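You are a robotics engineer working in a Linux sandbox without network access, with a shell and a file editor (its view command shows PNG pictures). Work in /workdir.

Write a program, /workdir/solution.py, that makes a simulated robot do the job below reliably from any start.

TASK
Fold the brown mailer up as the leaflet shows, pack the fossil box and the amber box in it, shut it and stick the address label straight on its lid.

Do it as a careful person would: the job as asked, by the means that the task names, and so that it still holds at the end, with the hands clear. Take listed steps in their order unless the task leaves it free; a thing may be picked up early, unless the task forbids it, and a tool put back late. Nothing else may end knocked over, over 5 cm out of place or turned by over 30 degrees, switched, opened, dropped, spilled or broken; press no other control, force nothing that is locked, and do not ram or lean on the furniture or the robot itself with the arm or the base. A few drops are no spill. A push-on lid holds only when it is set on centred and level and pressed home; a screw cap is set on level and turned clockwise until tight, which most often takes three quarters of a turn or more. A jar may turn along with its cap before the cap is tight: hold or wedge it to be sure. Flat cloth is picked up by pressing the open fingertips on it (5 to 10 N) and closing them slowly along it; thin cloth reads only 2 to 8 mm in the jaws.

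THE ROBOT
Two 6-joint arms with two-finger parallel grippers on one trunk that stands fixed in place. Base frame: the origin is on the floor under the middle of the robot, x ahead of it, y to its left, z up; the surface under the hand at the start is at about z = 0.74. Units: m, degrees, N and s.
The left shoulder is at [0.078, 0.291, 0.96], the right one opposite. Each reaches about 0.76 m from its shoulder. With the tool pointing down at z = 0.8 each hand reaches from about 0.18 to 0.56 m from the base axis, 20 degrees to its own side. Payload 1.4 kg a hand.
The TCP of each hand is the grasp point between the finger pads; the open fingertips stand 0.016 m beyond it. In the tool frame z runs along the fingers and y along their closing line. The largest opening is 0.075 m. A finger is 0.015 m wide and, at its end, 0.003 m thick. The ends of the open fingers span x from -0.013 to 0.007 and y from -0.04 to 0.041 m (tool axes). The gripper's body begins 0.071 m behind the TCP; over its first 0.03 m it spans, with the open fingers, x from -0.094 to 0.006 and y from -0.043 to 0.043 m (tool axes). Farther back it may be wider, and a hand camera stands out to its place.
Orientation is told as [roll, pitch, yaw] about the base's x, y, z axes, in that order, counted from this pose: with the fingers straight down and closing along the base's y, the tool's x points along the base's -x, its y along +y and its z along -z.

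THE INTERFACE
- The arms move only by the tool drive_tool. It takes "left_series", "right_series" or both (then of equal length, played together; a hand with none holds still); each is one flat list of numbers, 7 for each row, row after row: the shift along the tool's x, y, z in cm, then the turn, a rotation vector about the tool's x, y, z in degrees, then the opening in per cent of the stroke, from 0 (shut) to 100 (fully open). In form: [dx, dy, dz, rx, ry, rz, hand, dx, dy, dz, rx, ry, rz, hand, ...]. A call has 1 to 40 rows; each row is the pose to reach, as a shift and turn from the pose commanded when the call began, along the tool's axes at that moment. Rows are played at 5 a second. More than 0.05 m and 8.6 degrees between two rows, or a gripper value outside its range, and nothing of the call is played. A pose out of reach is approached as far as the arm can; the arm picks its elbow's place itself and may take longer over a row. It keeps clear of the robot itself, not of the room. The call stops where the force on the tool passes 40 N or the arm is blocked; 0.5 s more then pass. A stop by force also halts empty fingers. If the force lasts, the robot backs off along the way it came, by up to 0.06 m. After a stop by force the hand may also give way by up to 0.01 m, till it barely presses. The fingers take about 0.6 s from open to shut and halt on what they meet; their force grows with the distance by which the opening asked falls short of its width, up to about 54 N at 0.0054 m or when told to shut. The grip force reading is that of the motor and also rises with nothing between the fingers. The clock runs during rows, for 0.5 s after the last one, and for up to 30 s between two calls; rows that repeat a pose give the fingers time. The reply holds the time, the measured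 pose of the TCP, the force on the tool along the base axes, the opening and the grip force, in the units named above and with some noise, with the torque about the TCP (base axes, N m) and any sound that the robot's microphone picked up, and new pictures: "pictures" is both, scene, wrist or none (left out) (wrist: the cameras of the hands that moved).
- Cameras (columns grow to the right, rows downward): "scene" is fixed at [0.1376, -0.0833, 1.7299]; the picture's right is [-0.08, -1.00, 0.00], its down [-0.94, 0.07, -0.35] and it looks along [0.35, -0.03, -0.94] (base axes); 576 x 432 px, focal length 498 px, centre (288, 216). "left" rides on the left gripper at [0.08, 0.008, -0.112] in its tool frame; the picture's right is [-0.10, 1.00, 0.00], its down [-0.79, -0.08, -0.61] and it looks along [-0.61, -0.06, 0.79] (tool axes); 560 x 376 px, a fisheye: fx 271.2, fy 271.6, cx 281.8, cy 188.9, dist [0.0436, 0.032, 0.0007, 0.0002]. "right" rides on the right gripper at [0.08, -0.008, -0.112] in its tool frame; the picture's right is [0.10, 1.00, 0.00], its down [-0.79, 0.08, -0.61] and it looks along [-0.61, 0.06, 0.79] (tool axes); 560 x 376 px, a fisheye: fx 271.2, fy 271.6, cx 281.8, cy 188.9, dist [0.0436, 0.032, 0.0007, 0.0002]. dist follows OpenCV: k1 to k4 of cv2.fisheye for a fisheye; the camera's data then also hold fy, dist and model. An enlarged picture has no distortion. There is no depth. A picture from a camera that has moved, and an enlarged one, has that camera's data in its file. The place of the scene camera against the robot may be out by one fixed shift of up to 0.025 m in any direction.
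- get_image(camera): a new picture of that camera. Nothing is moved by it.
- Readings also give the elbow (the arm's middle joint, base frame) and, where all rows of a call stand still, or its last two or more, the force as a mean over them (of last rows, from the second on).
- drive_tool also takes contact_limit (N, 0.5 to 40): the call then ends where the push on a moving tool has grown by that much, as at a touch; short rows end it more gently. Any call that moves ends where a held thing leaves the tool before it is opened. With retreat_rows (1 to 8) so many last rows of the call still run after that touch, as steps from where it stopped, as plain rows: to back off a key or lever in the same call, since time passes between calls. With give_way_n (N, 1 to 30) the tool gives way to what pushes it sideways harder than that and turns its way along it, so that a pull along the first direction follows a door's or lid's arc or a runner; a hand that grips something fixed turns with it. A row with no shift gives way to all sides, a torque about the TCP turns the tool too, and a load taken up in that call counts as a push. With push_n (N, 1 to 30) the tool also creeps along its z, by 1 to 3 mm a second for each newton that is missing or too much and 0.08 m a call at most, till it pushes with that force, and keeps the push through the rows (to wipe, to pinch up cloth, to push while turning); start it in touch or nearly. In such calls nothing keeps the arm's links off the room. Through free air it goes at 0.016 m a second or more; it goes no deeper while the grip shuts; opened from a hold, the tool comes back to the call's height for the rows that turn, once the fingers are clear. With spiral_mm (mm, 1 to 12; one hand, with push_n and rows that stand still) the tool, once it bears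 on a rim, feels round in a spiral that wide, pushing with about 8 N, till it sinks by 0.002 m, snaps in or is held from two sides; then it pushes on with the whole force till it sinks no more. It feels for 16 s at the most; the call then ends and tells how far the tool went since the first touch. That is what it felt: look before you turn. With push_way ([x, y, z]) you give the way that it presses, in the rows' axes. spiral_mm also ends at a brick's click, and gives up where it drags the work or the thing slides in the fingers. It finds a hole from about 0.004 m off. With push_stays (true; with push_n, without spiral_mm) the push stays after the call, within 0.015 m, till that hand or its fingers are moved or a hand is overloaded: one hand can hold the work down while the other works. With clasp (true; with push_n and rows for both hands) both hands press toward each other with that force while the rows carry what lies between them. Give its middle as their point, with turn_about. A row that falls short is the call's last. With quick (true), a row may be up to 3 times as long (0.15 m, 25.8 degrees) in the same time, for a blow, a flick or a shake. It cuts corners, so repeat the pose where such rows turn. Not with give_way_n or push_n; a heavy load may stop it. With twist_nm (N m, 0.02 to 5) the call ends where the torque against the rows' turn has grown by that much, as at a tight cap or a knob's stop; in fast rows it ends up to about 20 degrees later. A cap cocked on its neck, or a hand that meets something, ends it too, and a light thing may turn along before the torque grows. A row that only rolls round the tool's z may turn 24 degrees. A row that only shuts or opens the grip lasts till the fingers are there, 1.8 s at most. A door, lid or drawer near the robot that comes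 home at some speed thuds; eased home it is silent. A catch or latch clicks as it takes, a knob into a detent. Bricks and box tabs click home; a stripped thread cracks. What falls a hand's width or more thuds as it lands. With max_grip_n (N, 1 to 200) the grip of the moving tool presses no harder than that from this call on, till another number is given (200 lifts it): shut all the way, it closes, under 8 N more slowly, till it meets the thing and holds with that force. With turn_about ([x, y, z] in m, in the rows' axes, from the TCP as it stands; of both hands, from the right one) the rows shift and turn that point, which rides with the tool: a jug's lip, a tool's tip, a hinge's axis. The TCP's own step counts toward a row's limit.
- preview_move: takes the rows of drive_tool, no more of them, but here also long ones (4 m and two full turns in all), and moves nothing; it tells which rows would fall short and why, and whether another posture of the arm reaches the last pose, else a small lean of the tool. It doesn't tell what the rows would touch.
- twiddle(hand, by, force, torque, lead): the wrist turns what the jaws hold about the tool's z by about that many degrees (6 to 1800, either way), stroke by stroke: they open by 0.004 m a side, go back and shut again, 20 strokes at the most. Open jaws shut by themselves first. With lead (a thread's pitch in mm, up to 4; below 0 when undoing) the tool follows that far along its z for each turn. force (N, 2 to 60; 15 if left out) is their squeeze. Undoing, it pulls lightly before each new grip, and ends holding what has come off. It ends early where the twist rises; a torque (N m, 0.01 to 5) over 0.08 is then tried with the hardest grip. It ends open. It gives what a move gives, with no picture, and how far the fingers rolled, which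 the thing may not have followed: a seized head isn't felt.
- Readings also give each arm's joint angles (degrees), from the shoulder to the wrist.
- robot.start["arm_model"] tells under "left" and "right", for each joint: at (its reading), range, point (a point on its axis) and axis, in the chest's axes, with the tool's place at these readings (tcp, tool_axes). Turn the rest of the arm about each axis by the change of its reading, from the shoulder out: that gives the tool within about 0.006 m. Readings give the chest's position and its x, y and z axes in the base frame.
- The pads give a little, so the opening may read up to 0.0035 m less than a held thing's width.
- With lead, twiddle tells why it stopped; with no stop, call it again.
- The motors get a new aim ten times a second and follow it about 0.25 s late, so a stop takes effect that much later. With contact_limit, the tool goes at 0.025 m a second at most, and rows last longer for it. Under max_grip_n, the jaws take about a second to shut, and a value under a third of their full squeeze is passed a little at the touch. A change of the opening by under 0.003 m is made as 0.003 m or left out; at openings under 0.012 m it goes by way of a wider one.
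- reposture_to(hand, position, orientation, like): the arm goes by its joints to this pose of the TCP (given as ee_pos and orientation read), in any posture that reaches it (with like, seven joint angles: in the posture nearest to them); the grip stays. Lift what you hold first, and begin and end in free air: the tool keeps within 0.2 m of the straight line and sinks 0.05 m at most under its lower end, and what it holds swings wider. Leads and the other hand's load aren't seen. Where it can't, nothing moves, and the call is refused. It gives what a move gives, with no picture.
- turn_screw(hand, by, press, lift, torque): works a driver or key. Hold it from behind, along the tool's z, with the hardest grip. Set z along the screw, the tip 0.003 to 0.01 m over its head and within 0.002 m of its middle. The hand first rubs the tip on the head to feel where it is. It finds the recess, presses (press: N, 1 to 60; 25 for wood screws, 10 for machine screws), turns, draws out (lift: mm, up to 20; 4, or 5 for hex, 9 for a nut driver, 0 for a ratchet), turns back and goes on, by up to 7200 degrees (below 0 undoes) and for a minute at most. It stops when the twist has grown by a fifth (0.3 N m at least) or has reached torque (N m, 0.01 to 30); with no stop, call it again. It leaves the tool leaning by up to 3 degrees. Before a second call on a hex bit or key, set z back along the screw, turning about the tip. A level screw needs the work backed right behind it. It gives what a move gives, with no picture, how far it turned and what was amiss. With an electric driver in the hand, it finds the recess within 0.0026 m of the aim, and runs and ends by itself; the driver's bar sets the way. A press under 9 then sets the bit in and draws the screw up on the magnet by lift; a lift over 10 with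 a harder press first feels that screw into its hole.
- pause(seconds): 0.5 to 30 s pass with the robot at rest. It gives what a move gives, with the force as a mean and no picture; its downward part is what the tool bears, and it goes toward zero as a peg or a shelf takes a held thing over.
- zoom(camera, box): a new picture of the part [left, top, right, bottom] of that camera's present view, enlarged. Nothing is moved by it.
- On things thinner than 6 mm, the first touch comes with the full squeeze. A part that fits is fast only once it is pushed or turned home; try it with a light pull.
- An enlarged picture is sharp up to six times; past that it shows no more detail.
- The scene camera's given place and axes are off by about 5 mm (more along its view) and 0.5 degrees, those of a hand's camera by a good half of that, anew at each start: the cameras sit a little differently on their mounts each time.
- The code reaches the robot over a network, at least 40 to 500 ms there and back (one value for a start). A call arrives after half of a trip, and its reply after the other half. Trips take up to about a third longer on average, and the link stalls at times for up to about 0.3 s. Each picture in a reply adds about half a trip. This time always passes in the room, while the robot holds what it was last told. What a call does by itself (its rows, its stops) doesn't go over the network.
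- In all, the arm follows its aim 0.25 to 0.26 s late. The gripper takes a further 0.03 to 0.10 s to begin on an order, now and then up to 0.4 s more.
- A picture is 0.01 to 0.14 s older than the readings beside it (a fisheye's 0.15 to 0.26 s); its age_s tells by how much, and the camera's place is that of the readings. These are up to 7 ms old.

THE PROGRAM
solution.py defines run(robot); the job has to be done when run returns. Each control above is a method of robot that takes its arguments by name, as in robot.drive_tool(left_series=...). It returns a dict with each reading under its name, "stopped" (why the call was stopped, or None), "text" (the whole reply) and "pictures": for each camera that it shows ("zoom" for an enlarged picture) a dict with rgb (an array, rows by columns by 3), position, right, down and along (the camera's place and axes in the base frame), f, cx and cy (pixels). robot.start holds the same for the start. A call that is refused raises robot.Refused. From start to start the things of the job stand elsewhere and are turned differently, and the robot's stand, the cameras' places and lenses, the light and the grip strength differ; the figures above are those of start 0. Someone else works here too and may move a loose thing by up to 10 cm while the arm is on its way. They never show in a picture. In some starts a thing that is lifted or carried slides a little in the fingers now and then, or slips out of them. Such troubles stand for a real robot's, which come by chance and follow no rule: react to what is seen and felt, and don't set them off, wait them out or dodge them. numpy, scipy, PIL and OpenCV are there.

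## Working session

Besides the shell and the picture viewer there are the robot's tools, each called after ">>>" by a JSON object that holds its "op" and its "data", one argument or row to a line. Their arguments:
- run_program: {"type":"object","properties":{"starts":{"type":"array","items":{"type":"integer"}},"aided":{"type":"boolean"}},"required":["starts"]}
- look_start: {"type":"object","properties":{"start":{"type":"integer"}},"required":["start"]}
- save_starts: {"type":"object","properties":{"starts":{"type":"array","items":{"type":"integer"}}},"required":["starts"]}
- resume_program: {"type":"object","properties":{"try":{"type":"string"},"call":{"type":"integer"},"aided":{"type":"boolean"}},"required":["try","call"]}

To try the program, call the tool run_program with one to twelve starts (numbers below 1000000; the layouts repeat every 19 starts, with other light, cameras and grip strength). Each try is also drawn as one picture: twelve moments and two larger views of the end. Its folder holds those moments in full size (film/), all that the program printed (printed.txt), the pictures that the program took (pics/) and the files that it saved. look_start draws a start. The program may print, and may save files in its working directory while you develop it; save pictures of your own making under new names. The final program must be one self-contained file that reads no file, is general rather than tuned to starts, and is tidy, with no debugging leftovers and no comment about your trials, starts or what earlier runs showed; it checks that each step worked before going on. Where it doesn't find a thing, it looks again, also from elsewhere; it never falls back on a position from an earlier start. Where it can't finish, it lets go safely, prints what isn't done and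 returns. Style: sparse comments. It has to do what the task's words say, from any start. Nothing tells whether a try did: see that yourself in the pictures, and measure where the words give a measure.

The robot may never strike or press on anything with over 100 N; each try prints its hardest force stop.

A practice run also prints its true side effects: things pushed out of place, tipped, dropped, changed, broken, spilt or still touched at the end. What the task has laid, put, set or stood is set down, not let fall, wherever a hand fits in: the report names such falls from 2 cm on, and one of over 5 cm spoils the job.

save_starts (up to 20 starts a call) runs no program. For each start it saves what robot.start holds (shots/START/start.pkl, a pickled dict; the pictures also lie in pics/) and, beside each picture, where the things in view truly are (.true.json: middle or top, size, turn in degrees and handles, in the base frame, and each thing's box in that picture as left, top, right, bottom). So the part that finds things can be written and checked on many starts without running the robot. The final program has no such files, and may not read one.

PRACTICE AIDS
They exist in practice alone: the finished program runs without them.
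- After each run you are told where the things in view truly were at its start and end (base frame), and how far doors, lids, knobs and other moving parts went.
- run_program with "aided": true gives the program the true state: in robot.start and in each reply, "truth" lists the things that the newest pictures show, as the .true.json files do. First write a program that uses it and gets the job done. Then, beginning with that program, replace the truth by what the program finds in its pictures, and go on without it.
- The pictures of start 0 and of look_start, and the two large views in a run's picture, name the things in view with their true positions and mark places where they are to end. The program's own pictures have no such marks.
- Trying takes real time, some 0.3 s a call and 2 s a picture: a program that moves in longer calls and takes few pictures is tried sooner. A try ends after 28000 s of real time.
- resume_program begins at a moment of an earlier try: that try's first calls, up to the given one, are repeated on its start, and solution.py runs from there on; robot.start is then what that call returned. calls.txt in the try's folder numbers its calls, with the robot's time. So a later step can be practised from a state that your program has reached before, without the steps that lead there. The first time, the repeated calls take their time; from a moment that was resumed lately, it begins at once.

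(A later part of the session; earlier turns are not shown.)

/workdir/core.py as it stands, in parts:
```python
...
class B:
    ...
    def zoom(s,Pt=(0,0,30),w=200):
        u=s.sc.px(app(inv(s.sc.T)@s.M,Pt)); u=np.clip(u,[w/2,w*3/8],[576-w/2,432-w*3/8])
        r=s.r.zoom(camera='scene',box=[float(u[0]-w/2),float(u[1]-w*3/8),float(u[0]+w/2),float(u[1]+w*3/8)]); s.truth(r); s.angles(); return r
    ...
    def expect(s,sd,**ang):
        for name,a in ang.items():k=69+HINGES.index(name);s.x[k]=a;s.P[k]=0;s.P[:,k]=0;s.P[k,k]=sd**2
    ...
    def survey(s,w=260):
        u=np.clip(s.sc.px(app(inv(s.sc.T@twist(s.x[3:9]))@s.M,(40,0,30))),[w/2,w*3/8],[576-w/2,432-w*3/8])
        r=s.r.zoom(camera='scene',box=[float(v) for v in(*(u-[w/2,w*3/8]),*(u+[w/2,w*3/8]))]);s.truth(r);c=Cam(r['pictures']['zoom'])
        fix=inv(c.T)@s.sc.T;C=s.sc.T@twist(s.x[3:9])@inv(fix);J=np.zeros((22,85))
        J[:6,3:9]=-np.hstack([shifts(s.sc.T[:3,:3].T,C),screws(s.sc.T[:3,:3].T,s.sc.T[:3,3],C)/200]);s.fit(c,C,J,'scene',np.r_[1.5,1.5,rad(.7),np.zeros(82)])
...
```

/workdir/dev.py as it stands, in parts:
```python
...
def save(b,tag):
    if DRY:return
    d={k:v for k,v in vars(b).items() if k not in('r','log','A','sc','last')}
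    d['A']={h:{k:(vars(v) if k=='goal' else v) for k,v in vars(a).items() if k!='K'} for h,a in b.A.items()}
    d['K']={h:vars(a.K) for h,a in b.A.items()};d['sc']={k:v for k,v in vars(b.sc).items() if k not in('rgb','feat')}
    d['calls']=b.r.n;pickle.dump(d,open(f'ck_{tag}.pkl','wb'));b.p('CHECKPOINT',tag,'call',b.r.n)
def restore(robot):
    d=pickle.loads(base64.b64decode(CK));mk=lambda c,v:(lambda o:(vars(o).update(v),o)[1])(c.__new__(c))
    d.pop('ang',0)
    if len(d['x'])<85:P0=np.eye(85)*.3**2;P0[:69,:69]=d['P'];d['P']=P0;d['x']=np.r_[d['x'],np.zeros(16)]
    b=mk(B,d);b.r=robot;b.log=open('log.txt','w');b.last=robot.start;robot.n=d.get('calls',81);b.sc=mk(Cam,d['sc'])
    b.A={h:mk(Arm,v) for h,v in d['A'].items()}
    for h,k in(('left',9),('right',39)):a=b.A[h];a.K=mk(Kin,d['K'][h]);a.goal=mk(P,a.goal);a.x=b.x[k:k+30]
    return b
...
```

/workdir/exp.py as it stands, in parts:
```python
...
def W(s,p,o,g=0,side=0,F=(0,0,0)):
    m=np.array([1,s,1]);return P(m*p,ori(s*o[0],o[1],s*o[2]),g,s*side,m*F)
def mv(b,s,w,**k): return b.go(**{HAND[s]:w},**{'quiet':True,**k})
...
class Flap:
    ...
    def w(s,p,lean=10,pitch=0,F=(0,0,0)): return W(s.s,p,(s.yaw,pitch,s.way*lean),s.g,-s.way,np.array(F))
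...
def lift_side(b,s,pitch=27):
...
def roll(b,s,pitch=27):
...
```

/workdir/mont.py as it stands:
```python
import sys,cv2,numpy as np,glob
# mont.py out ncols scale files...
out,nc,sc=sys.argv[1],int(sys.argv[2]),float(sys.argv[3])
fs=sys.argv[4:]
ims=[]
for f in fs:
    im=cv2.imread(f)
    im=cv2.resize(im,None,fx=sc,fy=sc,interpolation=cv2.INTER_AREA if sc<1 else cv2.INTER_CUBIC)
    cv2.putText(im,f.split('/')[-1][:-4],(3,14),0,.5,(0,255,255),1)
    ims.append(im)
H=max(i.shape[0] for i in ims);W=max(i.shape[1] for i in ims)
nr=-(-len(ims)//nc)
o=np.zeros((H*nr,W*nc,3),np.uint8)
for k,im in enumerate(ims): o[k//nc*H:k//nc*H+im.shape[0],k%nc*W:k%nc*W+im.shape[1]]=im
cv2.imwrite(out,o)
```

```bash
cd /workdir; cat exp.py; cat dev.py; cat tmp/run.py; cat mk.sh; cat show.sh
```

```text
HAND={1:'left',-1:'right'}
def calibrate(b,poses,quiet=True,tips=False):
    for X,Y,Z,*o in poses:
        b.go(left=W(1,[X,Y,Z],o,75),right=W(-1,[X,Y,Z],o,75),free=.5,quiet=True)
        for h in b.A:
            if tips:b.tips(h)
            b.look(h,quiet)
        tips=False
def start(robot,quiet=True):
    b=B(robot);calibrate(b,[(0,130,100,-40,5,0),(60,150,60,-10,15,-20)],quiet,True)
    return b
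FINE=[(20,190,50,0,0,-10),(-20,120,50,-80,35,0),(-90,140,70,-90,10,0),(-50,150,90,-40,0,0),(-60,140,80,50,0,0),(40,130,70,0,40,-10),(40,130,60,0,0,0)]
def slide(b,x,y,yaw,press=6,o=(-90,8,0),pt=(-10,150)):
    M0=b.M
    both=lambda f,**k:b.go(left=f(1),right=f(-1),quiet=True,**k)
    both(lambda s:[W(s,[-25,230,120],o),W(s,[*pt,60],o),W(s,[*pt,15],o)]);both(lambda s:W(s,[*pt,2],o,F=[0,0,-press]),step=4)
    tips=lambda:np.array([app(b.M,b.tip(h)) for h in b.A])
    t0=tips();local=app(inv(M0),t0);x0=b.x[:3].copy();goal=np.array([x,y,rad(yaw)])
    n=int(max(norm(goal[:2]-x0[:2])/25,abs(goal[2]-x0[2])*110/25))+1;F={h:np.zeros(3) for h in b.A}
    for t in np.r_[1:n+1,n,n]/n:
        b.x[:3]=x0+(goal-x0)*t
        b.go(**{h:W(s,[*local[i,:2]*[1,s],2],o).but(F=F[h]-UP*press) for i,(s,h) in enumerate(HAND.items())},step=8,quiet=True)
        for h in F:F[h]=np.clip(b.force(h)*[1,1,0],-5,5)*.9
    t1=tips();ang=lambda t:np.arctan2(*(t[0]-t[1])[1::-1])
    b.x[2]=x0[2]+ang(t1)-ang(t0);b.x[:2]=(t1.mean(0)-Rv(UP*b.x[2])@local.mean(0))[:2]
    for a in b.A.values():a.here()
    both(lambda s:[now(b,s).but(F=-UP*press),now(b,s).but(UP*40,F=(0,0,0))])
    b.P[:3,:3]+=np.diag([3,3,rad(1.5)])**2
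def W(s,p,o,g=0,side=0,F=(0,0,0)):
    m=np.array([1,s,1]);return P(m*p,ori(s*o[0],o[1],s*o[2]),g,s*side,m*F)
def mv(b,s,w,**k): return b.go(**{HAND[s]:w},**{'quiet':True,**k})
def now(b,s): return b.A[HAND[s]].goal.moved(inv(b.M))
def rise(b,s,z=90):
    w=now(b,s).but(F=(0,0,0));mv(b,s,[w.but([0,0,4]),w.but([0,0,max(5,z-w.p[2])])])
def hold(b,s,p,o=(-90,30,0),F=20,g=70,side=(0,0)):
    mv(b,s,[W(s,[*p,90],o,g),W(s,[*p,40],o,g)]);b.look(HAND[s]);mv(b,s,W(s,[*p,20],o,g));mv(b,s,W(s,[*p,5],o,g),step=6);mv(b,s,W(s,[*p,3],o,g,F=[*side,-F]))
def relocate(b,*a):
    b.P[:3,:3]+=np.diag([5,5,rad(3)])**2;b.survey()
def park(b,*S):
    S=S or(1,-1)
    for s in S:rise(b,s,110)
    b.go(**{HAND[s]:[now(b,s).but(p=np.array([-30,s*230,130.])),W(s,(-30,230,130),(-70,10,0),30)] for s in S},quiet=True)
def named(s,ang): return {(k[:-1]+'R' if s<0 and k[-1]=='L' else k):v for k,v in ang.items()}
STEPS=[]
def table(*rows):
    T=np.array(rows,float);return lambda a:[np.interp(a,T[:,0],c) for c in T.T[1:]]
class Flap:
    def __init__(s,b,sg,panel,point,normal,hinge,M,yaw,give={},fixed='base',pre={}):
        vars(s).update(b=b,s=sg,panel=panel,p=np.array([*point,1.4]),n=np.array([*normal,0.]),hinge=hinge,M=M,yaw=yaw,give=give,fixed=fixed,pre=pre)
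        s.way=-np.sign(s.n@Rz(yaw)[:,1]);s.g=30;s.off=np.zeros(3);s.rest=0;s.most=14
    def load(s,a): return np.clip((a-s.rest)/(s.most-s.rest),0,1)
    def bent(s,a,c=.43): s.most=a;s.rest=c*(a-10)
    def angles(s,a): return {s.hinge:a,**{k:s.pre.get(k,0)+v*s.load(a) for k,v in s.give.items()}}
    def spot(s,a,inset=0):
        T=fold(s.angles(a));T=inv(T[s.fixed])@T[s.panel]
        return app(T,s.p-inset*s.n)+s.off,T[:3,:3]@s.n,T[:3,2]
    def lever(s,a,inset):
        A=s.angles(a);pts=[app(inv(T[s.fixed])@T[s.panel],s.p-inset*s.n) for T in(fold(A),fold({**A,s.hinge:a+1}))]
        return (pts[1]-pts[0])/rad(1)
    def force(s,a,inset,F,along): v=s.lever(a,inset);return F+along*(s.M*s.load(a)-F@v)/(along@v)
    def w(s,p,lean=10,pitch=0,F=(0,0,0)): return W(s.s,p,(s.yaw,pitch,s.way*lean),s.g,-s.way,np.array(F))
    def at(s,a,inset=0,N=0,lean=10,pitch=0,load=1):
        p,u,t=s.spot(a,inset)
        return s.w(p,lean,pitch,s.force(a,inset,-N*u,t)*load+.2*N*UP).having(**named(s.s,s.angles(a)) if s.fixed=='base' else {})
    def tip(s): return s.b.tip(HAND[s.s])*[1,s.s,1]
    def go(s,w,**k): mv(s.b,s.s,w,**k)
    def flick(s,N,top,pitch=12,gap=9,lean=8):
        e=s.p*[1,1,0];p=e+s.n*gap;w=lambda p,F=(0,0,0):s.w(p,lean,pitch,F)
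        s.go([w(p+UP*90-s.n*50),w(p+UP*30)]);s.go(w(p+UP*12),step=4,free=1);s.go(w(p-UP*2),step=3)
        s.go([w(e-UP*2,-s.n*2),w(e-UP*2,-s.n*2-UP*3),w(e-UP*2,-s.n*N-UP*2)],step=2,quiet=False)
        s.off=(s.tip()-s.p)*[1,1,0]
        s.go([s.at(0,0,N,lean,pitch).but(UP*2)]+[s.at(a,0,N,lean,pitch) for a in(7,14,top)],step=24,quiet=False,pictures='wrist')
        s.bent(top);back=s.rest+.2*(top-s.rest)
        s.go([s.at(back,0,2,lean,pitch),s.at(back,-14,0,lean,pitch,0)],step=14);s.off*=0;s.measure()
    def measure(s):
        name=next(iter(named(s.s,{s.hinge:0})));s.b.expect(10,**{name:s.rest or s.b.ang[name]});s.b.measure();s.rest=s.b.ang[name];s.most=max(14,s.rest/.45+10)
    def height(s): return s.spot(s.rest)[0][2]-1.4
    def edge(s,a,N,tilt,h):
        flat=unit(s.n*[1,1,0]);lean,pitch=tilt(a)[:2];v=s.lever(a,0)
        up=rad(np.clip(lean-18*(s.g==0)+14,0,90-np.degrees(np.arctan2(-v@flat,v[2]))));d=UP*np.sin(up)-flat*np.cos(up)
        F=d*max(N,s.M*s.load(a)/(d@v))
        w=s.w(s.spot(a)[0]-UP*h-flat*(h*np.tan(rad(lean))-(s.g==0)*(3+.3*h)),lean,pitch,F)
        return w.having(**named(s.s,s.angles(a))) if s.fixed=='base' else w
    def under(s,N,tilt,top,h=14,step=7):
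        e=s.spot(s.rest)[0];h0=min(h,e[2]-7);flat=unit(s.n*[1,1,0]);a0=s.rest
        s.go(s.w(e+flat*12+UP*22,*tilt(a0)[:2]));s.go(s.w(e+flat*12+UP*6,*tilt(a0)[:2]),step=6,free=1,quiet=False);s.go(s.w(e+flat*12-UP*h0,*tilt(a0)[:2]),step=6,quiet=False)
        s.go([s.edge(a0,N*.6,tilt,h0),s.edge(a0,N,tilt,h0)],step=4,quiet=False)
        s.go([s.edge(a,N,tilt,np.interp(a,[a0,top],[h0,h])) for a in a0+(top-a0)*np.array([.08,.2,.4,.6,.8,1])],step=step,quiet=False,pictures='wrist')
    def let_down(s,tilt,top,c=.45):
        s.bent(top,c);s.go([s.edge(a,.3,tilt,14) for a in np.linspace(top,s.rest,4)[1:]],step=14);s.go(now(s.b,s.s).but(s.n*16,F=(0,0,0)))
        s.b.expect(8,**named(s.s,{s.hinge:s.rest}))
    def push(s,groups,tilt,step=7):
        extra=np.zeros(3);h=HAND[s.s]
        for G in groups:
            ws=[s.at(a,*tilt(a)[2:],0,*tilt(a)[:2]) for a in G]
            s.go([w.but(F=w.F+extra).having(**w.ang) for w in ws],step=step,quiet=False,pictures='wrist')
            extra=.7*(s.b.force(h)-ws[-1].F)*[1,1,0]
    def release(s,tilt,top):
        s.bent(top,.62);rest=named(s.s,{s.hinge:s.rest})
        s.go([s.at(a,*tilt(a)[2:],0,*tilt(a)[:2]) for a in np.linspace(top,s.rest,5)[1:]]+[s.at(s.rest-12,i,0,*tilt(s.rest)[:2]).having(**rest) for i in(14,-25)],step=14)
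def wing(b,s,hinge,**k): return Flap(b,s,'wingL',(200.5,98.4),(.947,.321),hinge,320,-64,**k)
def crease_back(b,s):
    hold(b,-s,(0,-5),(-90,30,0),15,30,(3,-1))
    f=wing(b,s,'back',give={'lid':13,'wingL':10});tilt=table((0,18,15),(50,15,35))
    for _ in range(3):
        if f.height()<8:f.flick(4,32)
    f.under(1.5,tilt,58,step=14);f.let_down(tilt,58);rise(b,-s,50);f.measure()
def crease_front(b,s):
    hold(b,-s,(-68,-8),(-90,10,0),15,0,(2,-1))
    f=wing(b,s,'front',give={'back':22,'lid':8,'wingL':5},fixed='front',pre=dict(b.ang));f.yaw=-75;tilt=table((0,12,20),(45,12,35))
    f.under(1,tilt,45,step=14);b.r.pause(seconds=5);b.zoom();f.let_down(tilt,45,.55);rise(b,-s,80);b.measure()
def raise_back(b,s):
    hold(b,-s,(-10,177),(0,0,0),22,50)
    f=wing(b,s,'back',give={'lid':13,'wingL':10});f.measure();f.yaw=-85;f.g=0
    tilt=table((20,18,25,14),(55,18,43,14),(85,15,45,14),(100,15,45,42),(135,0,40,42))
    f.under(1.5,tilt,65,step=14);f.give={'lid':9,'wingL':5}
    f.push([(80,88),(100,112),(124,134)],tilt,step=10);b.r.pause(seconds=30);b.pic(HAND[s]);f.release(tilt,135)
def press_back(b,s,press=22,wait=30):
    a0=b.ang['back'];tilt=table((60,-36,-50),(75,-24,-46),(100,-10,-40),(125,0,-25),(145,-5,-12))
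    def at(a,F=0,off=0,down=0):
        T=fold({'back':a})['back'];n=T[:3,2]
        return W(s,app(T,[54+47,66,-6-off]),(0,*tilt(a)),F=n*F-UP*down).having(back=a)
    first=at(a0,0,9);mv(b,s,[first.but([-30,s*130,110]),first.but([12,s*90,70])]);b.look(HAND[s]);mv(b,s,[first.but([6,s*30,22]),first],step=15,free=1,quiet=False)
    mv(b,s,[at(a,7*(a-a0)/(135-a0)) for a in np.linspace(a0,133,7)],step=9,quiet=False)
    for k in range(8):
        b.expect(5,back=max(138,b.ang['back']));b.expect(8,earBL=-8,earBR=-8);b.survey()
        if b.ang['back']>142.5:break
        mv(b,s,at(138+k,7+k*.6,0,2+k*1.2),step=5,hold=5,quiet=False)
    b.r.pause(seconds=wait);b.survey();a0=86
    mv(b,s,[at(a,7*(a-a0)/(140-a0)) for a in np.linspace(140,a0,5)],step=12);last=at(a0-5,0,9);mv(b,s,[last,last.but([6,s*30,22]),last.but([12,s*90,70]),last.but([-30,s*130,110])],step=20)
    b.expect(8,back=a0);b.expect(8,earBL=-4,earBR=-4);b.measure()
def turn_ear(b,s,ear,wall,tilt,r,h,top,wait=5):
    name=named(s,{ear:0}).popitem()[0];X=np.sign(PANELS[ear][3][0][0])*(54+h);parent=PANELS[ear][0]
    def at(a,M=100,off=0):
        T=fold({parent:wall(a),ear:a})[ear]
        return W(s,app(T,[X,82.4+r-min(a,60)/6,-3-off]),tilt(a),F=T[:3,2]*M/r).having(**{parent:wall(a),name:a})
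    first=at(0,0,10);mv(b,s,[first.but([0,s*25,150]),first.but([0,s*25,60])],step=20);b.look(HAND[s]);mv(b,s,[first.but([0,s*25,30]),first],step=20)
    mv(b,s,[at(0,0),at(14)]+[at(a) for a in np.linspace(14,top,8)[1:]],step=7,quiet=False,pictures='wrist');b.r.pause(seconds=wait);rest=.6*(top-10)
    mv(b,s,[at(a,M) for a,M in zip(np.linspace(top,rest,4)[1:],(60,30,0))]+[at(rest,0,10)],step=12)
    w=now(b,s);mv(b,s,[w.but([-10,s*25,40]),w.but([-25,s*50,100])]);b.expect(25,**{name:rest});b.expect(4,**{parent:wall(top)});b.measure()
def back_ear(b,s):
    turn_ear(b,s,'earBL',lambda a:np.interp(a,[0,14,60,125],[78,86,82,76]),table((0,15,12,-45),(45,15,15,-45),(90,0,42,-40)),39,22,120,20)
def front_ear(b,s):turn_ear(b,s,'earFL',lambda a:87,lambda a:(-90,38,0),38,28,118,10)
def grip_pose(s,z=3,F=0,pitch=30,Y=58): return W(s,(-54,Y,z),(-90,pitch,0),F=(0,0,-F))
def raise_front(b,s):
    hold(b,-s,(-2,50),(-90,38,0),20,60,(-3,0))
    f=Flap(b,s,'front',(-112.6,56),(-1,0),'front',320,-90);f.measure();tilt=table((15,25,25),(55,22,35),(86,0,35))
    f.go(f.w(f.p+[-10,0,90],15,25));b.look(HAND[s]);f.go(f.w(f.p+[-10,0,50],25,25));b.look(HAND[s]);f.under(2,tilt,86,18)
    w=grip_pose(s,9,0,36).but(F=(5.5,0,0));mv(b,s,[w.but([0,0,31],g=6),w.but(g=6,F=(5.5,0,-3))],step=8,quiet=False,pictures='wrist')
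    mv(b,s,grip_pose(s,9,3,36),hold=3,quiet=False,pictures='wrist');b.expect(5,front=87)
    v=now(b,-s).but(F=(0,0,0));mv(b,-s,[v.but([0,0,5]),v.but([0,-s*60,70]),v.but([0,-s*140,110])]);park(b,-s);mv(b,s,grip_pose(s,3,20),hold=10,quiet=False);b.measure()
def carry(b,s,x,y,yaw,press=20):
    w=now(b,s).but(F=-UP*2);mv(b,s,w);b.x[:3]=x,y,rad(yaw);mv(b,s,w,step=15);mv(b,s,w.but(F=-UP*press),quiet=False);relocate(b)
def U(a): return np.array([0,np.cos(rad(a)),np.sin(rad(a))])
SIDE=np.array([-5,85.6,1.4])
def lift_side(b,s,pitch=27):
    f=Flap(b,s,'innerL',(-5,207.2),(0,1),'topL',80,5,give={'outerL':10,'innerL':13})
    for _ in range(3):
        if f.height()<10:f.flick(3,45,8)
    f.yaw=0;f.under(1,table((15,25,10),(57,10,pitch)),57,18)
    def held(al,psi,M,g=0,r=38):
        p=SIDE+59.1*U(al)+6.8*U(psi-8)+r*U(psi)
        return W(s,p,(0,pitch,psi-90),g,0,U(al+90)*M/59).having(**named(s,{'outerL':al,'topL':psi-al-8,'innerL':8}))
    mv(b,s,held(10,80,70,6),step=8);mv(b,s,held(10,80,70),hold=3,quiet=False,pictures='wrist')
    mv(b,s,[held(16,82,190),held(35,90,190),held(55,97,200),held(70,101,210),held(80,104,230)],step=8,quiet=False,pictures='wrist');b.r.pause(seconds=3);b.zoom()
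    mv(b,s,[held(60,85,100),held(40,65,0),held(40,65,0,24),held(40,65,0,24,85)],step=12)
    mv(b,s,now(b,s).but(app(np.diag([1,s,1,1]),U(-25)*45)));b.expect(10,**named(s,{'outerL':38,'topL':20}));b.expect(3,**named(s,{'innerL':1}));b.look(HAND[s]);b.measure()
def roll(b,s,pitch=27):
    k='LR'[s<0];a0=b.ang['outer'+k];p0=b.ang['top'+k]+b.ang['inner'+k]
    def spot(al,ph,r,off=0):
        top=min(ph-min(8,(ph-p0)/4),95);corner=SIDE+59.1*U(al)
        return corner,corner+6.8*U(al+top)+(r-6.8)*U(al+ph)+(2.5+off)*U(al+ph-90),named(s,{'outerL':al,'topL':top,'innerL':ph-top})
    def push(al,ph,r,off=0):
        corner,p,ang=spot(al,ph,r,off)
        F=np.r_[0,np.linalg.solve([np.cross(UP[::-1],p-c)[1:] for c in(SIDE,corner)],[200*(al-a0)/(90-a0),80*min(1,(ph-p0)/28)])]
        return W(s,p,(0,pitch,-42),44,-1,F).having(**ang)
    def turn(ph,r,F):
        _,p,ang=spot(90,ph,r);O=np.array([SIDE[0],87.2,35]);d=p-O
        return W(s,O,(0,pitch,-np.degrees(np.arctan2(d[2],-d[1]))),norm(d),1,[0,*F]).having(**ang)
    mv(b,s,[push(a0,p0,70,25),push(a0,p0,22,14)],step=15,free=1,quiet=False)
    for G in([push(a0,p0,22),push((a0+90)/2,p0+11,23),push(89,52,25)],[push(90,68,26),push(90,82,28)],[turn(95,28,(-4,-2.7))],[turn(115,29,(-5,-2.4))],[turn(135,29,(-5.5,-2))],[turn(158,30,(-6,-1))],[turn(175,32,(-6,0))]):
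        mv(b,s,G,step=7,quiet=False,pictures='wrist');b.zoom()
    w=W(s,(SIDE[0],82.2,35),(0,pitch,0),F=(0,-3,0));mv(b,s,w,hold=3,quiet=False,pictures='wrist')
    w=w.but(g=25,F=(0,0,0));mv(b,s,w,hold=3,quiet=False,pictures='wrist');save(b,'i');mv(b,s,[w.but([0,0,1]),w.but([-25,0,60])],step=10);park(b,s);b.zoom()
# development harness (not part of the final program)
import pickle,base64,traceback
class Counted:
    def __init__(s,r,n=0): s.r_=r;s.n=n;s.start=r.start;s.Refused=r.Refused
    def __getattr__(s,k):
        def f(**a):
            out=getattr(s.r_,k)(**a);s.n+=1;return out
        return f
def save(b,tag):
    if DRY:return
    d={k:v for k,v in vars(b).items() if k not in('r','log','A','sc','last')}
    d['A']={h:{k:(vars(v) if k=='goal' else v) for k,v in vars(a).items() if k!='K'} for h,a in b.A.items()}
    d['K']={h:vars(a.K) for h,a in b.A.items()};d['sc']={k:v for k,v in vars(b.sc).items() if k not in('rgb','feat')}
    d['calls']=b.r.n;pickle.dump(d,open(f'ck_{tag}.pkl','wb'));b.p('CHECKPOINT',tag,'call',b.r.n)
def restore(robot):
    d=pickle.loads(base64.b64decode(CK));mk=lambda c,v:(lambda o:(vars(o).update(v),o)[1])(c.__new__(c))
    d.pop('ang',0)
    if len(d['x'])<85:P0=np.eye(85)*.3**2;P0[:69,:69]=d['P'];d['P']=P0;d['x']=np.r_[d['x'],np.zeros(16)]
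    b=mk(B,d);b.r=robot;b.log=open('log.txt','w');b.last=robot.start;robot.n=d.get('calls',81);b.sc=mk(Cam,d['sc'])
    b.A={h:mk(Arm,v) for h,v in d['A'].items()}
    for h,k in(('left',9),('right',39)):a=b.A[h];a.K=mk(Kin,d['K'][h]);a.goal=mk(P,a.goal);a.x=b.x[k:k+30]
    return b
DRY=False
def run(robot):
    try:main(Counted(robot))
    except Exception as e:print([(f.name,f.lineno) for f in traceback.extract_tb(e.__traceback__)][1:],repr(e)[:300])
ANG=dict(back=80,front=14)
def main(robot):
    b=restore(robot);s=-1
    if not DRY:b.expect(12,back=75,front=14);b.expect(2,**{k:0 for k in HINGES if k not in('back','front')});b.survey()
    hold(b,-s,(-20,192),(0,0,0),22,20)
    press_back(b,s);park(b);slide(b,395,-28,0,o=(-90,12,0),pt=(-20,175));park(b);relocate(b);save(b,'e')
    raise_front(b,-1);relocate(b);save(b,'f');back_ear(b,1);front_ear(b,1);save(b,'g');lift_side(b,1);save(b,'h');roll(b,1)
# mk.sh [run number, checkpoint tag]
cat vis.py core.py exp.py dev.py tmp/run.py > solution.py
if [ -n "$1" ]; then echo "CK='$(base64 -w0 runs/$1_*/ck_$2.pkl)'" >> solution.py; grep "CHECKPOINT $2 " runs/$1_*/log.txt; fi
# show.sh pattern ncols scale nlast
d=$(ls -d runs/* | tail -1); echo $d; cat $d/log.txt
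python3 mont.py tmp/a.png ${2:-4} ${3:-.5} $(ls $d/pics/*$1.png | grep -v /000_ | tail -${4:-12})
```

```bash
cd /workdir; bash show.sh zoom 4 .5 8 | uniq | tail -45 | cut -c1-220
```

```text
CHECKPOINT g call 168
 l t 426.8 want [ -5.  207.2  -2. ] err [0.2 1.7 2.5] rot [ 0.3  0.2 -0. ] F [ 0.3 -3.4 -3.8] w 31.4
 l t 429.3 want [ -4.8 170.3  68.9] err [-3.3 -5.4 -2.6] rot [-1.1  0.6 -0.1] F [ 0.3 -1.  -0.1] w 31.0
   t 429.3 [0.39, -0.032, 0.742] -4.0 0 front=90 earBL=74 earFL=81 innerL=-2 topL=12 earBR=-8
look scene 175 n 251 M [389.8 -32.5] [-3.7] ([0.39, -0.032], -4.0) front=87(90) back=75 earFL=86(81) earBL=77(74) topL=12(12) earBR=-7(-8)
 l t 435.7 want [ -5.  217.8  20.4] err [-1.6  1.  -1.7] rot [0.  0.4 0. ] F [0.  0.1 0.7] w 31.0
 l t 437.0 want [ -5.  217.8   7. ] err [ 0.3  1.2 -0.4] rot [-0.  -0.1 -0.2] F [-0.  -0.2  0. ] w 31.0
 l t 438.6 want [ -5.  202.4   7. ] err [-0.3  1.4 -1.3] rot [-0.4  0.1  0.1] F [-0.1 -0.8  1.1] w 31.0
 l t 442.0 want [ -5.  153.   54.8] err [5.3 1.5 4. ] rot [ 0.1 -0.9  0.4] F [-0.  -1.8 -1.3] w 31.2
   t 442.0 [0.39, -0.032, 0.742] -4.0 0 front=90 earBL=74 earFL=81 innerL=13 outerL=11 topL=56 earBR=-8
 l t 455.1 want [ -5.  152.5  55.6] err [5.  1.3 3.1] rot [ 0.1 -0.8 -0.1] F [-0.2 -0.8  0.2] w 2.9
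   t 455.1 [0.39, -0.032, 0.742] -4.0 0 front=90 earBL=74 earFL=81 innerL=9 outerL=11 topL=59 earBR=-8
 l t 458.4 want [ -5.   86.  103.2] err [ 6.1 -9.5  4. ] rot [-2.2 -1.6 -0.4] F [-0.5 -2.7  0.1] w 3.0
   t 458.4 [0.39, -0.032, 0.742] -4.0 0 front=90 earBL=91 earFL=90 innerL=-5 outerL=90 topL=18
look left 188 n 151 M [390.7 -32.7] [-3.8] ([0.39, -0.032], -4.0) front=88(90) back=75(74) earFL=86 earBL=77 outerL=46(46) topL=22(23) earBR=-7(-8)
    moved [-1.2  0.3  1.5]
look scene 189 n 268 M [390.6 -32.7] [-3.9] ([0.39, -0.032], -4.0) front=88(90) back=75(74) earFL=86 earBL=77 outerL=46(46) topL=21(23) earBR=-7(-8)
CHECKPOINT h call 189
 l t 473.2 want [ -5.  150.5  57.8] err [-0.5  0.9  1.1] rot [-0.3  0.   0.2] F [ 0.9 -1.4 -1.4] w 43.8
 l t 476.9 want [-5.  69.4 78.8] err [-3.3  5.2 -7.8] rot [1.  0.9 0.5] F [ 0.1 -2.8 -1.5] w 43.7
   t 476.9 [0.39, -0.032, 0.741] -4.0 0 front=90 earBL=95 earFL=90 innerL=4 outerL=90 topL=52 earBR=-8
 l t 478.6 want [-5.  58.4 67.8] err [ 0.1  1.  -1. ] rot [0.  0.1 0. ] F [-0.  -2.2 -2.3] w 43.8
   t 478.6 [0.39, -0.032, 0.741] -4.0 0 back=76 front=90 earBL=101 earFL=92 innerL=14 outerL=90 topL=71
   t 478.6 [0.39, -0.032, 0.741] -4.0 0 back=76 front=90 earBL=102 earFL=92 innerL=14 outerL=90 topL=71
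 l t 479.7 want [-5.  87.2 35. ] err [0.4 0.  4.3] rot [-0.7 -0.1 -0.1] F [ 1.9 -6.5 -6.4] w 40.2
   t 479.7 [0.39, -0.032, 0.741] -4.0 0 back=76 front=90 earBL=102 earFL=90 innerL=13 outerL=90 topL=73
   TEXT ['stopped in row 2 (left hand): the held thing left the tool; the commanded pose is now the measured one']
 l t 482.8 want [-5.  87.2 35. ] err [ 2.9 -0.6  5.7] rot [-0.7 -0.6  0.2] F [ 1.5 -6.9 -6.1] w 33.8
   t 482.8 [0.392, -0.033, 0.742] -5.0 0 back=76 front=90 earBL=99 earFL=91 innerL=44 outerL=90 topL=65
   t 482.8 [0.392, -0.033, 0.741] -5.0 0 back=76 front=90 earBL=99 earFL=91 innerL=44 outerL=90 topL=65
   TEXT ['stopped in row 2 (left hand): the held thing left the tool; the commanded pose is now the measured one']
 l t 485.9 want [-5.  87.2 35. ] err [ 4.6 -1.6  6.2] rot [-0.4 -1.  -0.3] F [ 0.8 -6.6 -4.9] w 26.9
   t 485.9 [0.393, -0.035, 0.741] -5.0 0 back=76 front=89 earBL=96 earFL=90 innerL=70 outerL=90 topL=60
 l t 487.2 want [-5.  87.2 35. ] err [ 9.6 -5.8  7.3] rot [-1.3 -1.9 -0.1] F [-0.9 -5.5 -1.6] w 20.0
   t 487.2 [0.396, -0.04, 0.741] -7.0 0 back=76 front=89 earBL=94 earFL=91 innerL=93 outerL=90 topL=55
   t 487.2 [0.396, -0.04, 0.741] -7.0 0 back=76 front=89 earBL=94 earFL=91 innerL=94 outerL=90 topL=54
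 l t 488.7 want [-5.  87.2 35. ] err [10.8 -6.8 10. ] rot [-2.2 -2.5 -0.4] F [-0.3 -5.6 -2.3] w 15.0
   t 488.7 [0.396, -0.041, 0.742] -8.0 0 back=76 front=89 earBL=92 earFL=91 innerL=107 outerL=90 topL=52
   t 488.7 [0.396, -0.041, 0.742] -8.0 0 back=76 front=89 earBL=92 earFL=91 innerL=108 outerL=90 topL=51
 l t 491.0 want [-5.  82.2 35. ] err [10.3 -9.7 10.8] rot [-1.  -2.5 -1.5] F [-0.1 -2.4 -2.5] w 9.1
   t 491.0 [0.397, -0.041, 0.741] -8.0 0 back=77 front=89 earBL=90 earFL=90 innerL=124 outerL=90 topL=51
 l t 493.1 want [-5.  82.2 35. ] err [11.3 -9.4 10.9] rot [-1.4 -2.4 -1.1] F [-0.3  0.5 -2.4] w 23.7
   t 493.1 [0.397, -0.039, 0.742] -7.0 0 back=78 front=89 earBL=89 earFL=89 innerL=101 outerL=89 topL=48
CHECKPOINT i call 208
   t 501.8 [0.393, -0.033, 0.745] -4.0 2 back=78 front=90 earFL=86 innerL=66 topL=37 earBR=-8 outerR=2
```

View /workdir/tmp/a.png

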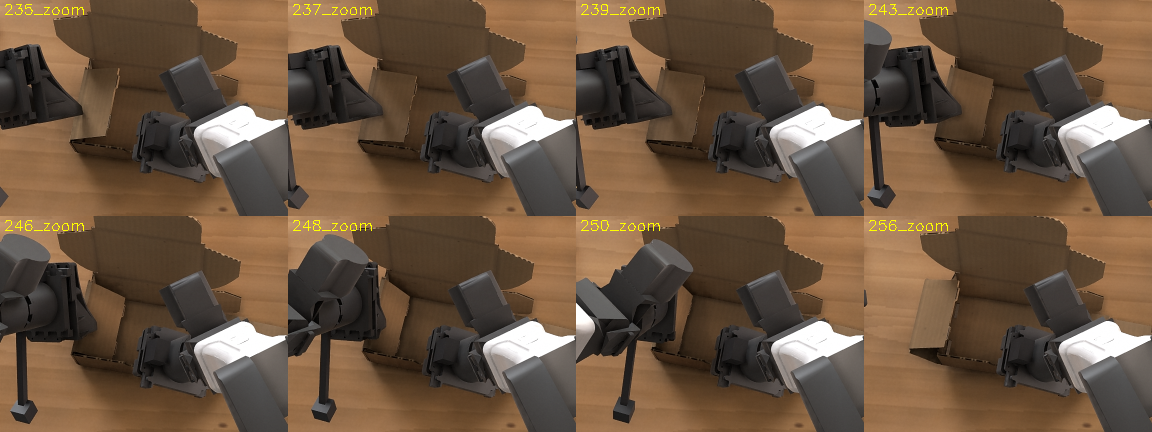

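```bash
cd /workdir; uniq runs/053_start15/log.txt | head -62 | cut -c1-230; ls runs/053_start15/pics | grep png | tr '\n' ' '
```

```text
look scene 98 n 310 M [350. -26.] [-18.1] ([0.35, -0.026], -18.0) front=15 back=79
look left 100 n 163 M [350.1 -26.1] [-18.2] ([0.35, -0.026], -18.0) front=16 back=79
    moved [-1.1  0.2  1.7]
look right 105 n 124 M [350.  -26.1] [-18.3] ([0.35, -0.026], -18.0) front=15 back=81
    moved [1.3 2.1 2.6]
 r t 226.5 want [ 78.9 -66.   44.5] err [ 0.7  1.  -1.9] rot [-0.3 -0.1 -0.1] F [ 0.  -0.8  0.8] w 0.0
 r t 229.3 want [ 27.4 -66.   40.8] err [-15.   -6.5   0.2] rot [-0.6  3.8  0.7] F [-3.1  1.  -5.8] w 0.0
look scene 108 n 229 M [350.  -26.1] [-18.3] ([0.349, -0.026], -18.0) front=15 back=139(139) earBL=-4(-5) earBR=-7(-5)
 r t 232.8 want [ 24.  -66.   38.3] err [-14.   -6.2  -0.4] rot [-0.9  3.3  0.5] F [-2.8  0.6 -7.6] w 0.0
look scene 110 n 193 M [350.  -26.1] [-18.3] ([0.349, -0.025], -18.0) front=16 back=143(143) earBL=-12(-13) earBR=-12(-13)
look scene 112 n 169 M [350.  -26.1] [-18.4] ([0.349, -0.025], -18.0) front=16 back=144(145) earBL=-12(-20) earBR=-12(-20)
look scene 115 n 300 M [350.  -26.1] [-18.4] ([0.349, -0.025], -18.0) front=15 back=85 earBL=-4(-8) earBR=-8(-8)
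look scene!!!!!! 129 n 334 M [392.5 -31.2] [-5.4] ([0.385, -0.03], -5.0) front=15 back=83 earBL=-5 earBR=-8(-8)
CHECKPOINT e call 129
look left 131 n 197 M [389.9 -33.4] [-5.4] ([0.385, -0.03], -5.0) front=15(14) back=82(82) earBL=-7(-8) earBR=-8
    moved [5.9 3.9 0.9]
look scene 135 n 257 M [389.1 -33.2] [-5.4] ([0.385, -0.03], -5.0) front=15(14) back=82(82) earBL=-7(-8) earBR=-7
look right!!! 137 n 139 M [387.7 -32.6] [-5.5] ([0.385, -0.03], -5.0) front=15(14) back=82(82) earBL=-7(-8) earBR=-7
    moved [ 5.8 -6.4 -3.8]
look right 139 n 132 M [386.8 -32.5] [-5.6] ([0.385, -0.03], -5.0) front=15(14) back=81(82) earBL=-7(-8) earBR=-7
    moved [ 1.9 -2.2 -1.2]
 r t 322.4 want [-122.5  -56.    22.8] err [-1.2 -3.3 -1.2] rot [-0.6  0.1 -0.1] F [ 0.5  0.8 -1.2] w 31.0
 r t 323.6 want [-122.5  -56.     7. ] err [-1.  -0.3 -0.4] rot [-0.2 -0.2  0.1] F [ 0.2  0.1 -0.3] w 31.0
 r t 325.4 want [-106.  -56.    7.] err [-16.6  -3.3  -1.9] rot [-0.3  2.7  1.2] F [  9.3   4.3 -11.9] w 31.4
 r t 328.3 want [-58.1 -56.   41.9] err [-1.4  2.5  0.5] rot [ 1.1 -0.   0.7] F [ 5.6 -0.8  0.9] w 31.5
   t 328.3 [0.386, -0.031, 0.741] -5.0 0 back=82 front=88 earBL=-8 earFL=-12 earBR=-8
 r t 330.2 want [-54. -58.   9.] err [5.3 2.7 2.5] rot [ 0.3 -1.1  0.5] F [ 5.  -0.3 -3.1] w 7.4
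   t 330.2 [0.389, -0.031, 0.741] -3.0 0 back=82 front=88 earBL=-8 earFL=-5 earBR=-8
 r t 332.6 want [-54. -58.   9.] err [4.3 6.2 2.3] rot [ 1.1 -1.2  1.2] F [-0.6 -2.  -1.2] w 3.0
   t 332.6 [0.389, -0.031, 0.741] -3.0 0 back=82 front=89 earBL=-8 earFL=-6
 r t 345.4 want [-54. -58.   3.] err [0.4 8.3 3.6] rot [2.5 0.3 1.9] F [  0.3  -1.5 -20. ] w 2.9
look scene!! 151 n 214 M [388.3 -30.7] [-3.4] ([0.389, -0.031], -3.0) front=79(91) back=81(82) earBL=-7 earBR=-7(-8)
look scene 152 n 214 M [389.4 -31.5] [-3.3] ([0.389, -0.031], -3.0) front=79(91) back=81(82) earBL=-7 earBR=-7(-8)
CHECKPOINT f call 152
look left 154 n 128 M [389.5 -32.2] [-3.3] ([0.389, -0.031], -3.0) front=79(91) back=81(82) earBL=-7(-8) earBR=-7(-8)
    moved [0.3 0.3 1.5]
 l t 360.4 want [32.6 71.7 29.2] err [ 2.3 -4.7  6.7] rot [-1.2 -1.  -0.5] F [ 1.6 -1.9 -1.3] w 0.0
   t 360.4 [0.389, -0.032, 0.741] -3.0 0 back=75 front=91 earBL=123 earFL=-3
look scene 160 n 236 M [389.4 -32.3] [-3.4] ([0.389, -0.032], -3.0) front=79(90) back=75(75) earFL=1(-3) earBL=77(74) earBR=-7(-8)
look left 162 n 132 M [389.9 -32.2] [-3.5] ([0.389, -0.032], -3.0) front=79(90) back=75(75) earFL=1(-3) earBL=77 earBR=-7(-8)
    moved [0.  0.9 0.4]
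 l t 399.8 want [-28.7  73.1  30.8] err [-1.9 -4.   3.4] rot [-1.2  0.5 -0.2] F [-0.6 -2.  -1.3] w 0.0
   t 399.8 [0.39, -0.032, 0.741] -4.0 0 back=75 front=90 earBL=74 earFL=135 earBR=-8
look scene 168 n 247 M [389.8 -32.4] [-3.6] ([0.39, -0.032], -4.0) front=87(90) back=75(75) earFL=86(81) earBL=77 earBR=-7(-8)
CHECKPOINT g call 168
 l t 426.8 want [ -5.  207.2  -2. ] err [0.2 1.7 2.5] rot [ 0.3  0.2 -0. ] F [ 0.3 -3.4 -3.8] w 31.4
 l t 429.3 want [ -4.8 170.3  68.9] err [-3.3 -5.4 -2.6] rot [-1.1  0.6 -0.1] F [ 0.3 -1.  -0.1] w 31.0
   t 429.3 [0.39, -0.032, 0.742] -4.0 0 front=90 earBL=74 earFL=81 innerL=-2 topL=12 earBR=-8
look scene 175 n 251 M [389.8 -32.5] [-3.7] ([0.39, -0.032], -4.0) front=87(90) back=75 earFL=86(81) earBL=77(74) topL=12(12) earBR=-7(-8)
 l t 435.7 want [ -5.  217.8  20.4] err [-1.6  1.  -1.7] rot [0.  0.4 0. ] F [0.  0.1 0.7] w 31.0
 l t 437.0 want [ -5.  217.8   7. ] err [ 0.3  1.2 -0.4] rot [-0.  -0.1 -0.2] F [-0.  -0.2  0. ] w 31.0
 l t 438.6 want [ -5.  202.4   7. ] err [-0.3  1.4 -1.3] rot [-0.4  0.1  0.1] F [-0.1 -0.8  1.1] w 31.0
 l t 442.0 want [ -5.  153.   54.8] err [5.3 1.5 4. ] rot [ 0.1 -0.9  0.4] F [-0.  -1.8 -1.3] w 31.2
   t 442.0 [0.39, -0.032, 0.742] -4.0 0 front=90 earBL=74 earFL=81 innerL=13 outerL=11 topL=56 earBR=-8
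 l t 455.1 want [ -5.  152.5  55.6] err [5.  1.3 3.1] rot [ 0.1 -0.8 -0.1] F [-0.2 -0.8  0.2] w 2.9
   t 455.1 [0.39, -0.032, 0.742] -4.0 0 front=90 earBL=74 earFL=81 innerL=9 outerL=11 topL=59 earBR=-8
 l t 458.4 want [ -5.   86.  103.2] err [ 6.1 -9.5  4. ] rot [-2.2 -1.6 -0.4] F [-0.5 -2.7  0.1] w 3.0
   t 458.4 [0.39, -0.032, 0.742] -4.0 0 front=90 earBL=91 earFL=90 innerL=-5 outerL=90 topL=18
look left 188 n 151 M [390.7 -32.7] [-3.8] ([0.39, -0.032], -4.0) front=88(90) back=75(74) earFL=86 earBL=77 outerL=46(46) topL=22(23) earBR=-7(-8)
    moved [-1.2  0.3  1.5]
look scene 189 n 268 M [390.6 -32.7] [-3.9] ([0.39, -0.032], -4.0) front=88(90) back=75(74) earFL=86 earBL=77 outerL=46(46) topL=21(23) earBR=-7(-8)
CHECKPOINT h call 189
128_zoom.png 129_zoom.png 131_left.png 137_right.png 140_zoom.png 143_zoom.png 146_zoom.png 149_zoom.png 165_zoom.png 167_left.png 171_zoom.png 174_right.png 176_right.png 181_right.png 182_right.png 183_right.png 189_zoom.png 190_zoom.png 192_left.png 195_left.png 200_zoom.png 202_left.png 204_left.png 209_zoom.png 214_left.png 216_zoom.png 222_left.png 224_left.png 225_left.png 228_zoom.png 231_left.png 232_zoom.png 234_left.png 235_zoom.png 236_left.png 237_zoom.png 238_left.png 239_zoom.png 240_left.png 241_left.png 243_zoom.png 244_left.png 245_left.png 246_zoom.png 247_left.png 248_zoom.png 249_left.png 250_zoom.png 251_left.png 252_left.png 256_zoom.png 
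```

```bash
cd /workdir; cat >> exp.py <<'E'
def nudge_back(b,s):
    o=(0,0,-30);w=lambda X,Y=108,Z=112,F=0:W(s,(X,Y,Z),o,F=(-F,0,0))
    mv(b,s,[w(0,190,130),w(110,175,130),w(105)]);mv(b,s,w(48,F=1),step=10,quiet=False,pictures='wrist');b.zoom()
    mv(b,s,w(85),step=10);mv(b,s,[w(95,175,130),w(0,200,130)]);b.expect(6,back=84);b.survey()
E
cat > tmp/run.py <<'E'
ANG=dict(back=80,front=14)
def main(robot):
    b=restore(robot);s=-1
    nudge_back(b,1);lift_side(b,1);save(b,'h');roll(b,1)
E
bash mk.sh 053 g
```

```text
CHECKPOINT g call 168
```

>>> {"op": "resume_program", "data": {
  "try": "runs/053_start15",
  "call": 168,
  "aided": true
}}

```text
start 15: the program ran to its end; ended at 501 s after 50 calls; force stops 0; side effects: swap box is still touched; swap box front is still touched; picture: runs/054_start15/film.png
truly, at the start (base frame, m): brown mailer middle [0.359, -0.015, 0.741], turned -81.0 degrees; fossil box middle [0.484, 0.263, 0.753], turned -87.0 degrees; brown mailer inside top [0.363, -0.015, 0.743], turned -81.0 degrees; amber box middle [0.388, 0.258, 0.753], turned -87.0 degrees; address label middle [0.444, -0.408, 0.815], turned -64.0 degrees; brown mailer right front ear middle [0.295, -0.133, 0.741], turned to -0.0 degrees (shut 90.0, open 0.0); brown mailer left inner wall middle [0.33, 0.163, 0.741], turned to 0.0 degrees (shut 90.0, open 0.0); brown mailer right outer wall middle [0.378, -0.129, 0.741], turned to -0.0 degrees (shut 90.0, open 0.0); brown mailer left wall top middle [0.335, 0.131, 0.741], turned to 0.0 degrees (shut 90.0, open 0.0); brown mailer right wall top middle [0.383, -0.162, 0.741], turned to 0.0 degrees (shut 90.0, open 0.0); brown mailer left outer wall middle [0.341, 0.099, 0.741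], turned to -0.0 degrees (shut 90.0, open 0.0); brown mailer front wall middle [0.277, -0.028, 0.741], turned to 0.0 degrees (shut 90.0, open 0.0); brown mailer right inner wall middle [0.388, -0.194, 0.741], turned to 0.0 degrees (shut 90.0, open 0.0); swap tray middle [0.436, 0.26, 0.746], turned -87.0 degrees; brown mailer left back ear middle [0.423, 0.103, 0.741], turned to 0.0 degrees (shut 90.0, open 0.0); brown mailer right back ear middle [0.457, -0.107, 0.741], turned to 0.0 degrees (shut 90.0, open 0.0)
truly, at the end (base frame, m): brown mailer middle [0.395, -0.034, 0.744], turned -95.0 degrees; fossil box middle [0.484, 0.263, 0.753], turned -87.0 degrees; brown mailer inside top [0.399, -0.035, 0.746], turned -95.0 degrees; amber box middle [0.388, 0.258, 0.753], turned -87.0 degrees; address label middle [0.444, -0.408, 0.815], turned -64.0 degrees; brown mailer right front ear middle [0.332, -0.137, 0.769], turned to 0.0 degrees (shut 90.0, open 0.0); brown mailer front wall middle [0.341, -0.031, 0.773], turned to 89.3 degrees (shut 90.0, open 0.0); brown mailer right outer wall middle [0.385, -0.15, 0.742], turned to 1.6 degrees (shut 90.0, open 0.0); brown mailer right wall top middle [0.383, -0.182, 0.742], turned to -0.0 degrees (shut 90.0, open 0.0); brown mailer right back ear middle [0.449, -0.146, 0.768], turned to -8.5 degrees (shut 90.0, open 0.0); brown mailer back wall middle [0.455, -0.04, 0.773], turned to 78.5 degrees (shut 90.0, open 0.0); brown mailer right inner wall middle [0.38, -0.214, 0.742], turned to 0.0 degrees (shut 90.0, open 0.0); brown mailer left wall top middle [0.405, 0.086, 0.797], turned to 36.8 degrees (shut 90.0, open 0.0); brown mailer left front ear middle [0.371, 0.051, 0.775], turned to 85.9 degrees (shut 90.0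, open 0.0); brown mailer left inner wall middle [0.403, 0.06, 0.812], turned to 66.1 degrees (shut 90.0, open 0.0); brown mailer right lid wing middle [0.462, -0.139, 0.851], turned to 1.3 degrees (shut 90.0, open 0.0)
truly, parts that move: brown mailer right front ear turns from 90 (shut) to 0 (open) degrees: -0 at the start, -0 to -0 on the way, 0 at the end; brown mailer left inner wall turns from 90 (shut) to 0 (open) degrees: 0 at the start, -5.1 to 123 on the way, 66.1 at the end; brown mailer right outer wall turns from 90 (shut) to 0 (open) degrees: -0 at the start, -0 to 1.6 on the way, 1.6 at the end; brown mailer left wall top turns from 90 (shut) to 0 (open) degrees: 0 at the start, -0.2 to 71.6 on the way, 36.8 at the end; brown mailer right wall top turns from 90 (shut) to 0 (open) degrees: 0 at the start, -0.1 to 0 on the way, -0 at the end; brown mailer left outer wall turns from 90 (shut) to 0 (open) degrees: -0 at the start, -0 to 90.6 on the way, 51.4 at the end; brown mailer front wall turns from 90 (shut) to 0 (open) degrees: 0 at the start, 0 to 90.7 on the way, 89.3 at the end; brown mailer right inner wall turns from 90 (shut) to 0 (open) degrees: 0 at the start, 0 to 0.1 on the way, 0 at the end
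```

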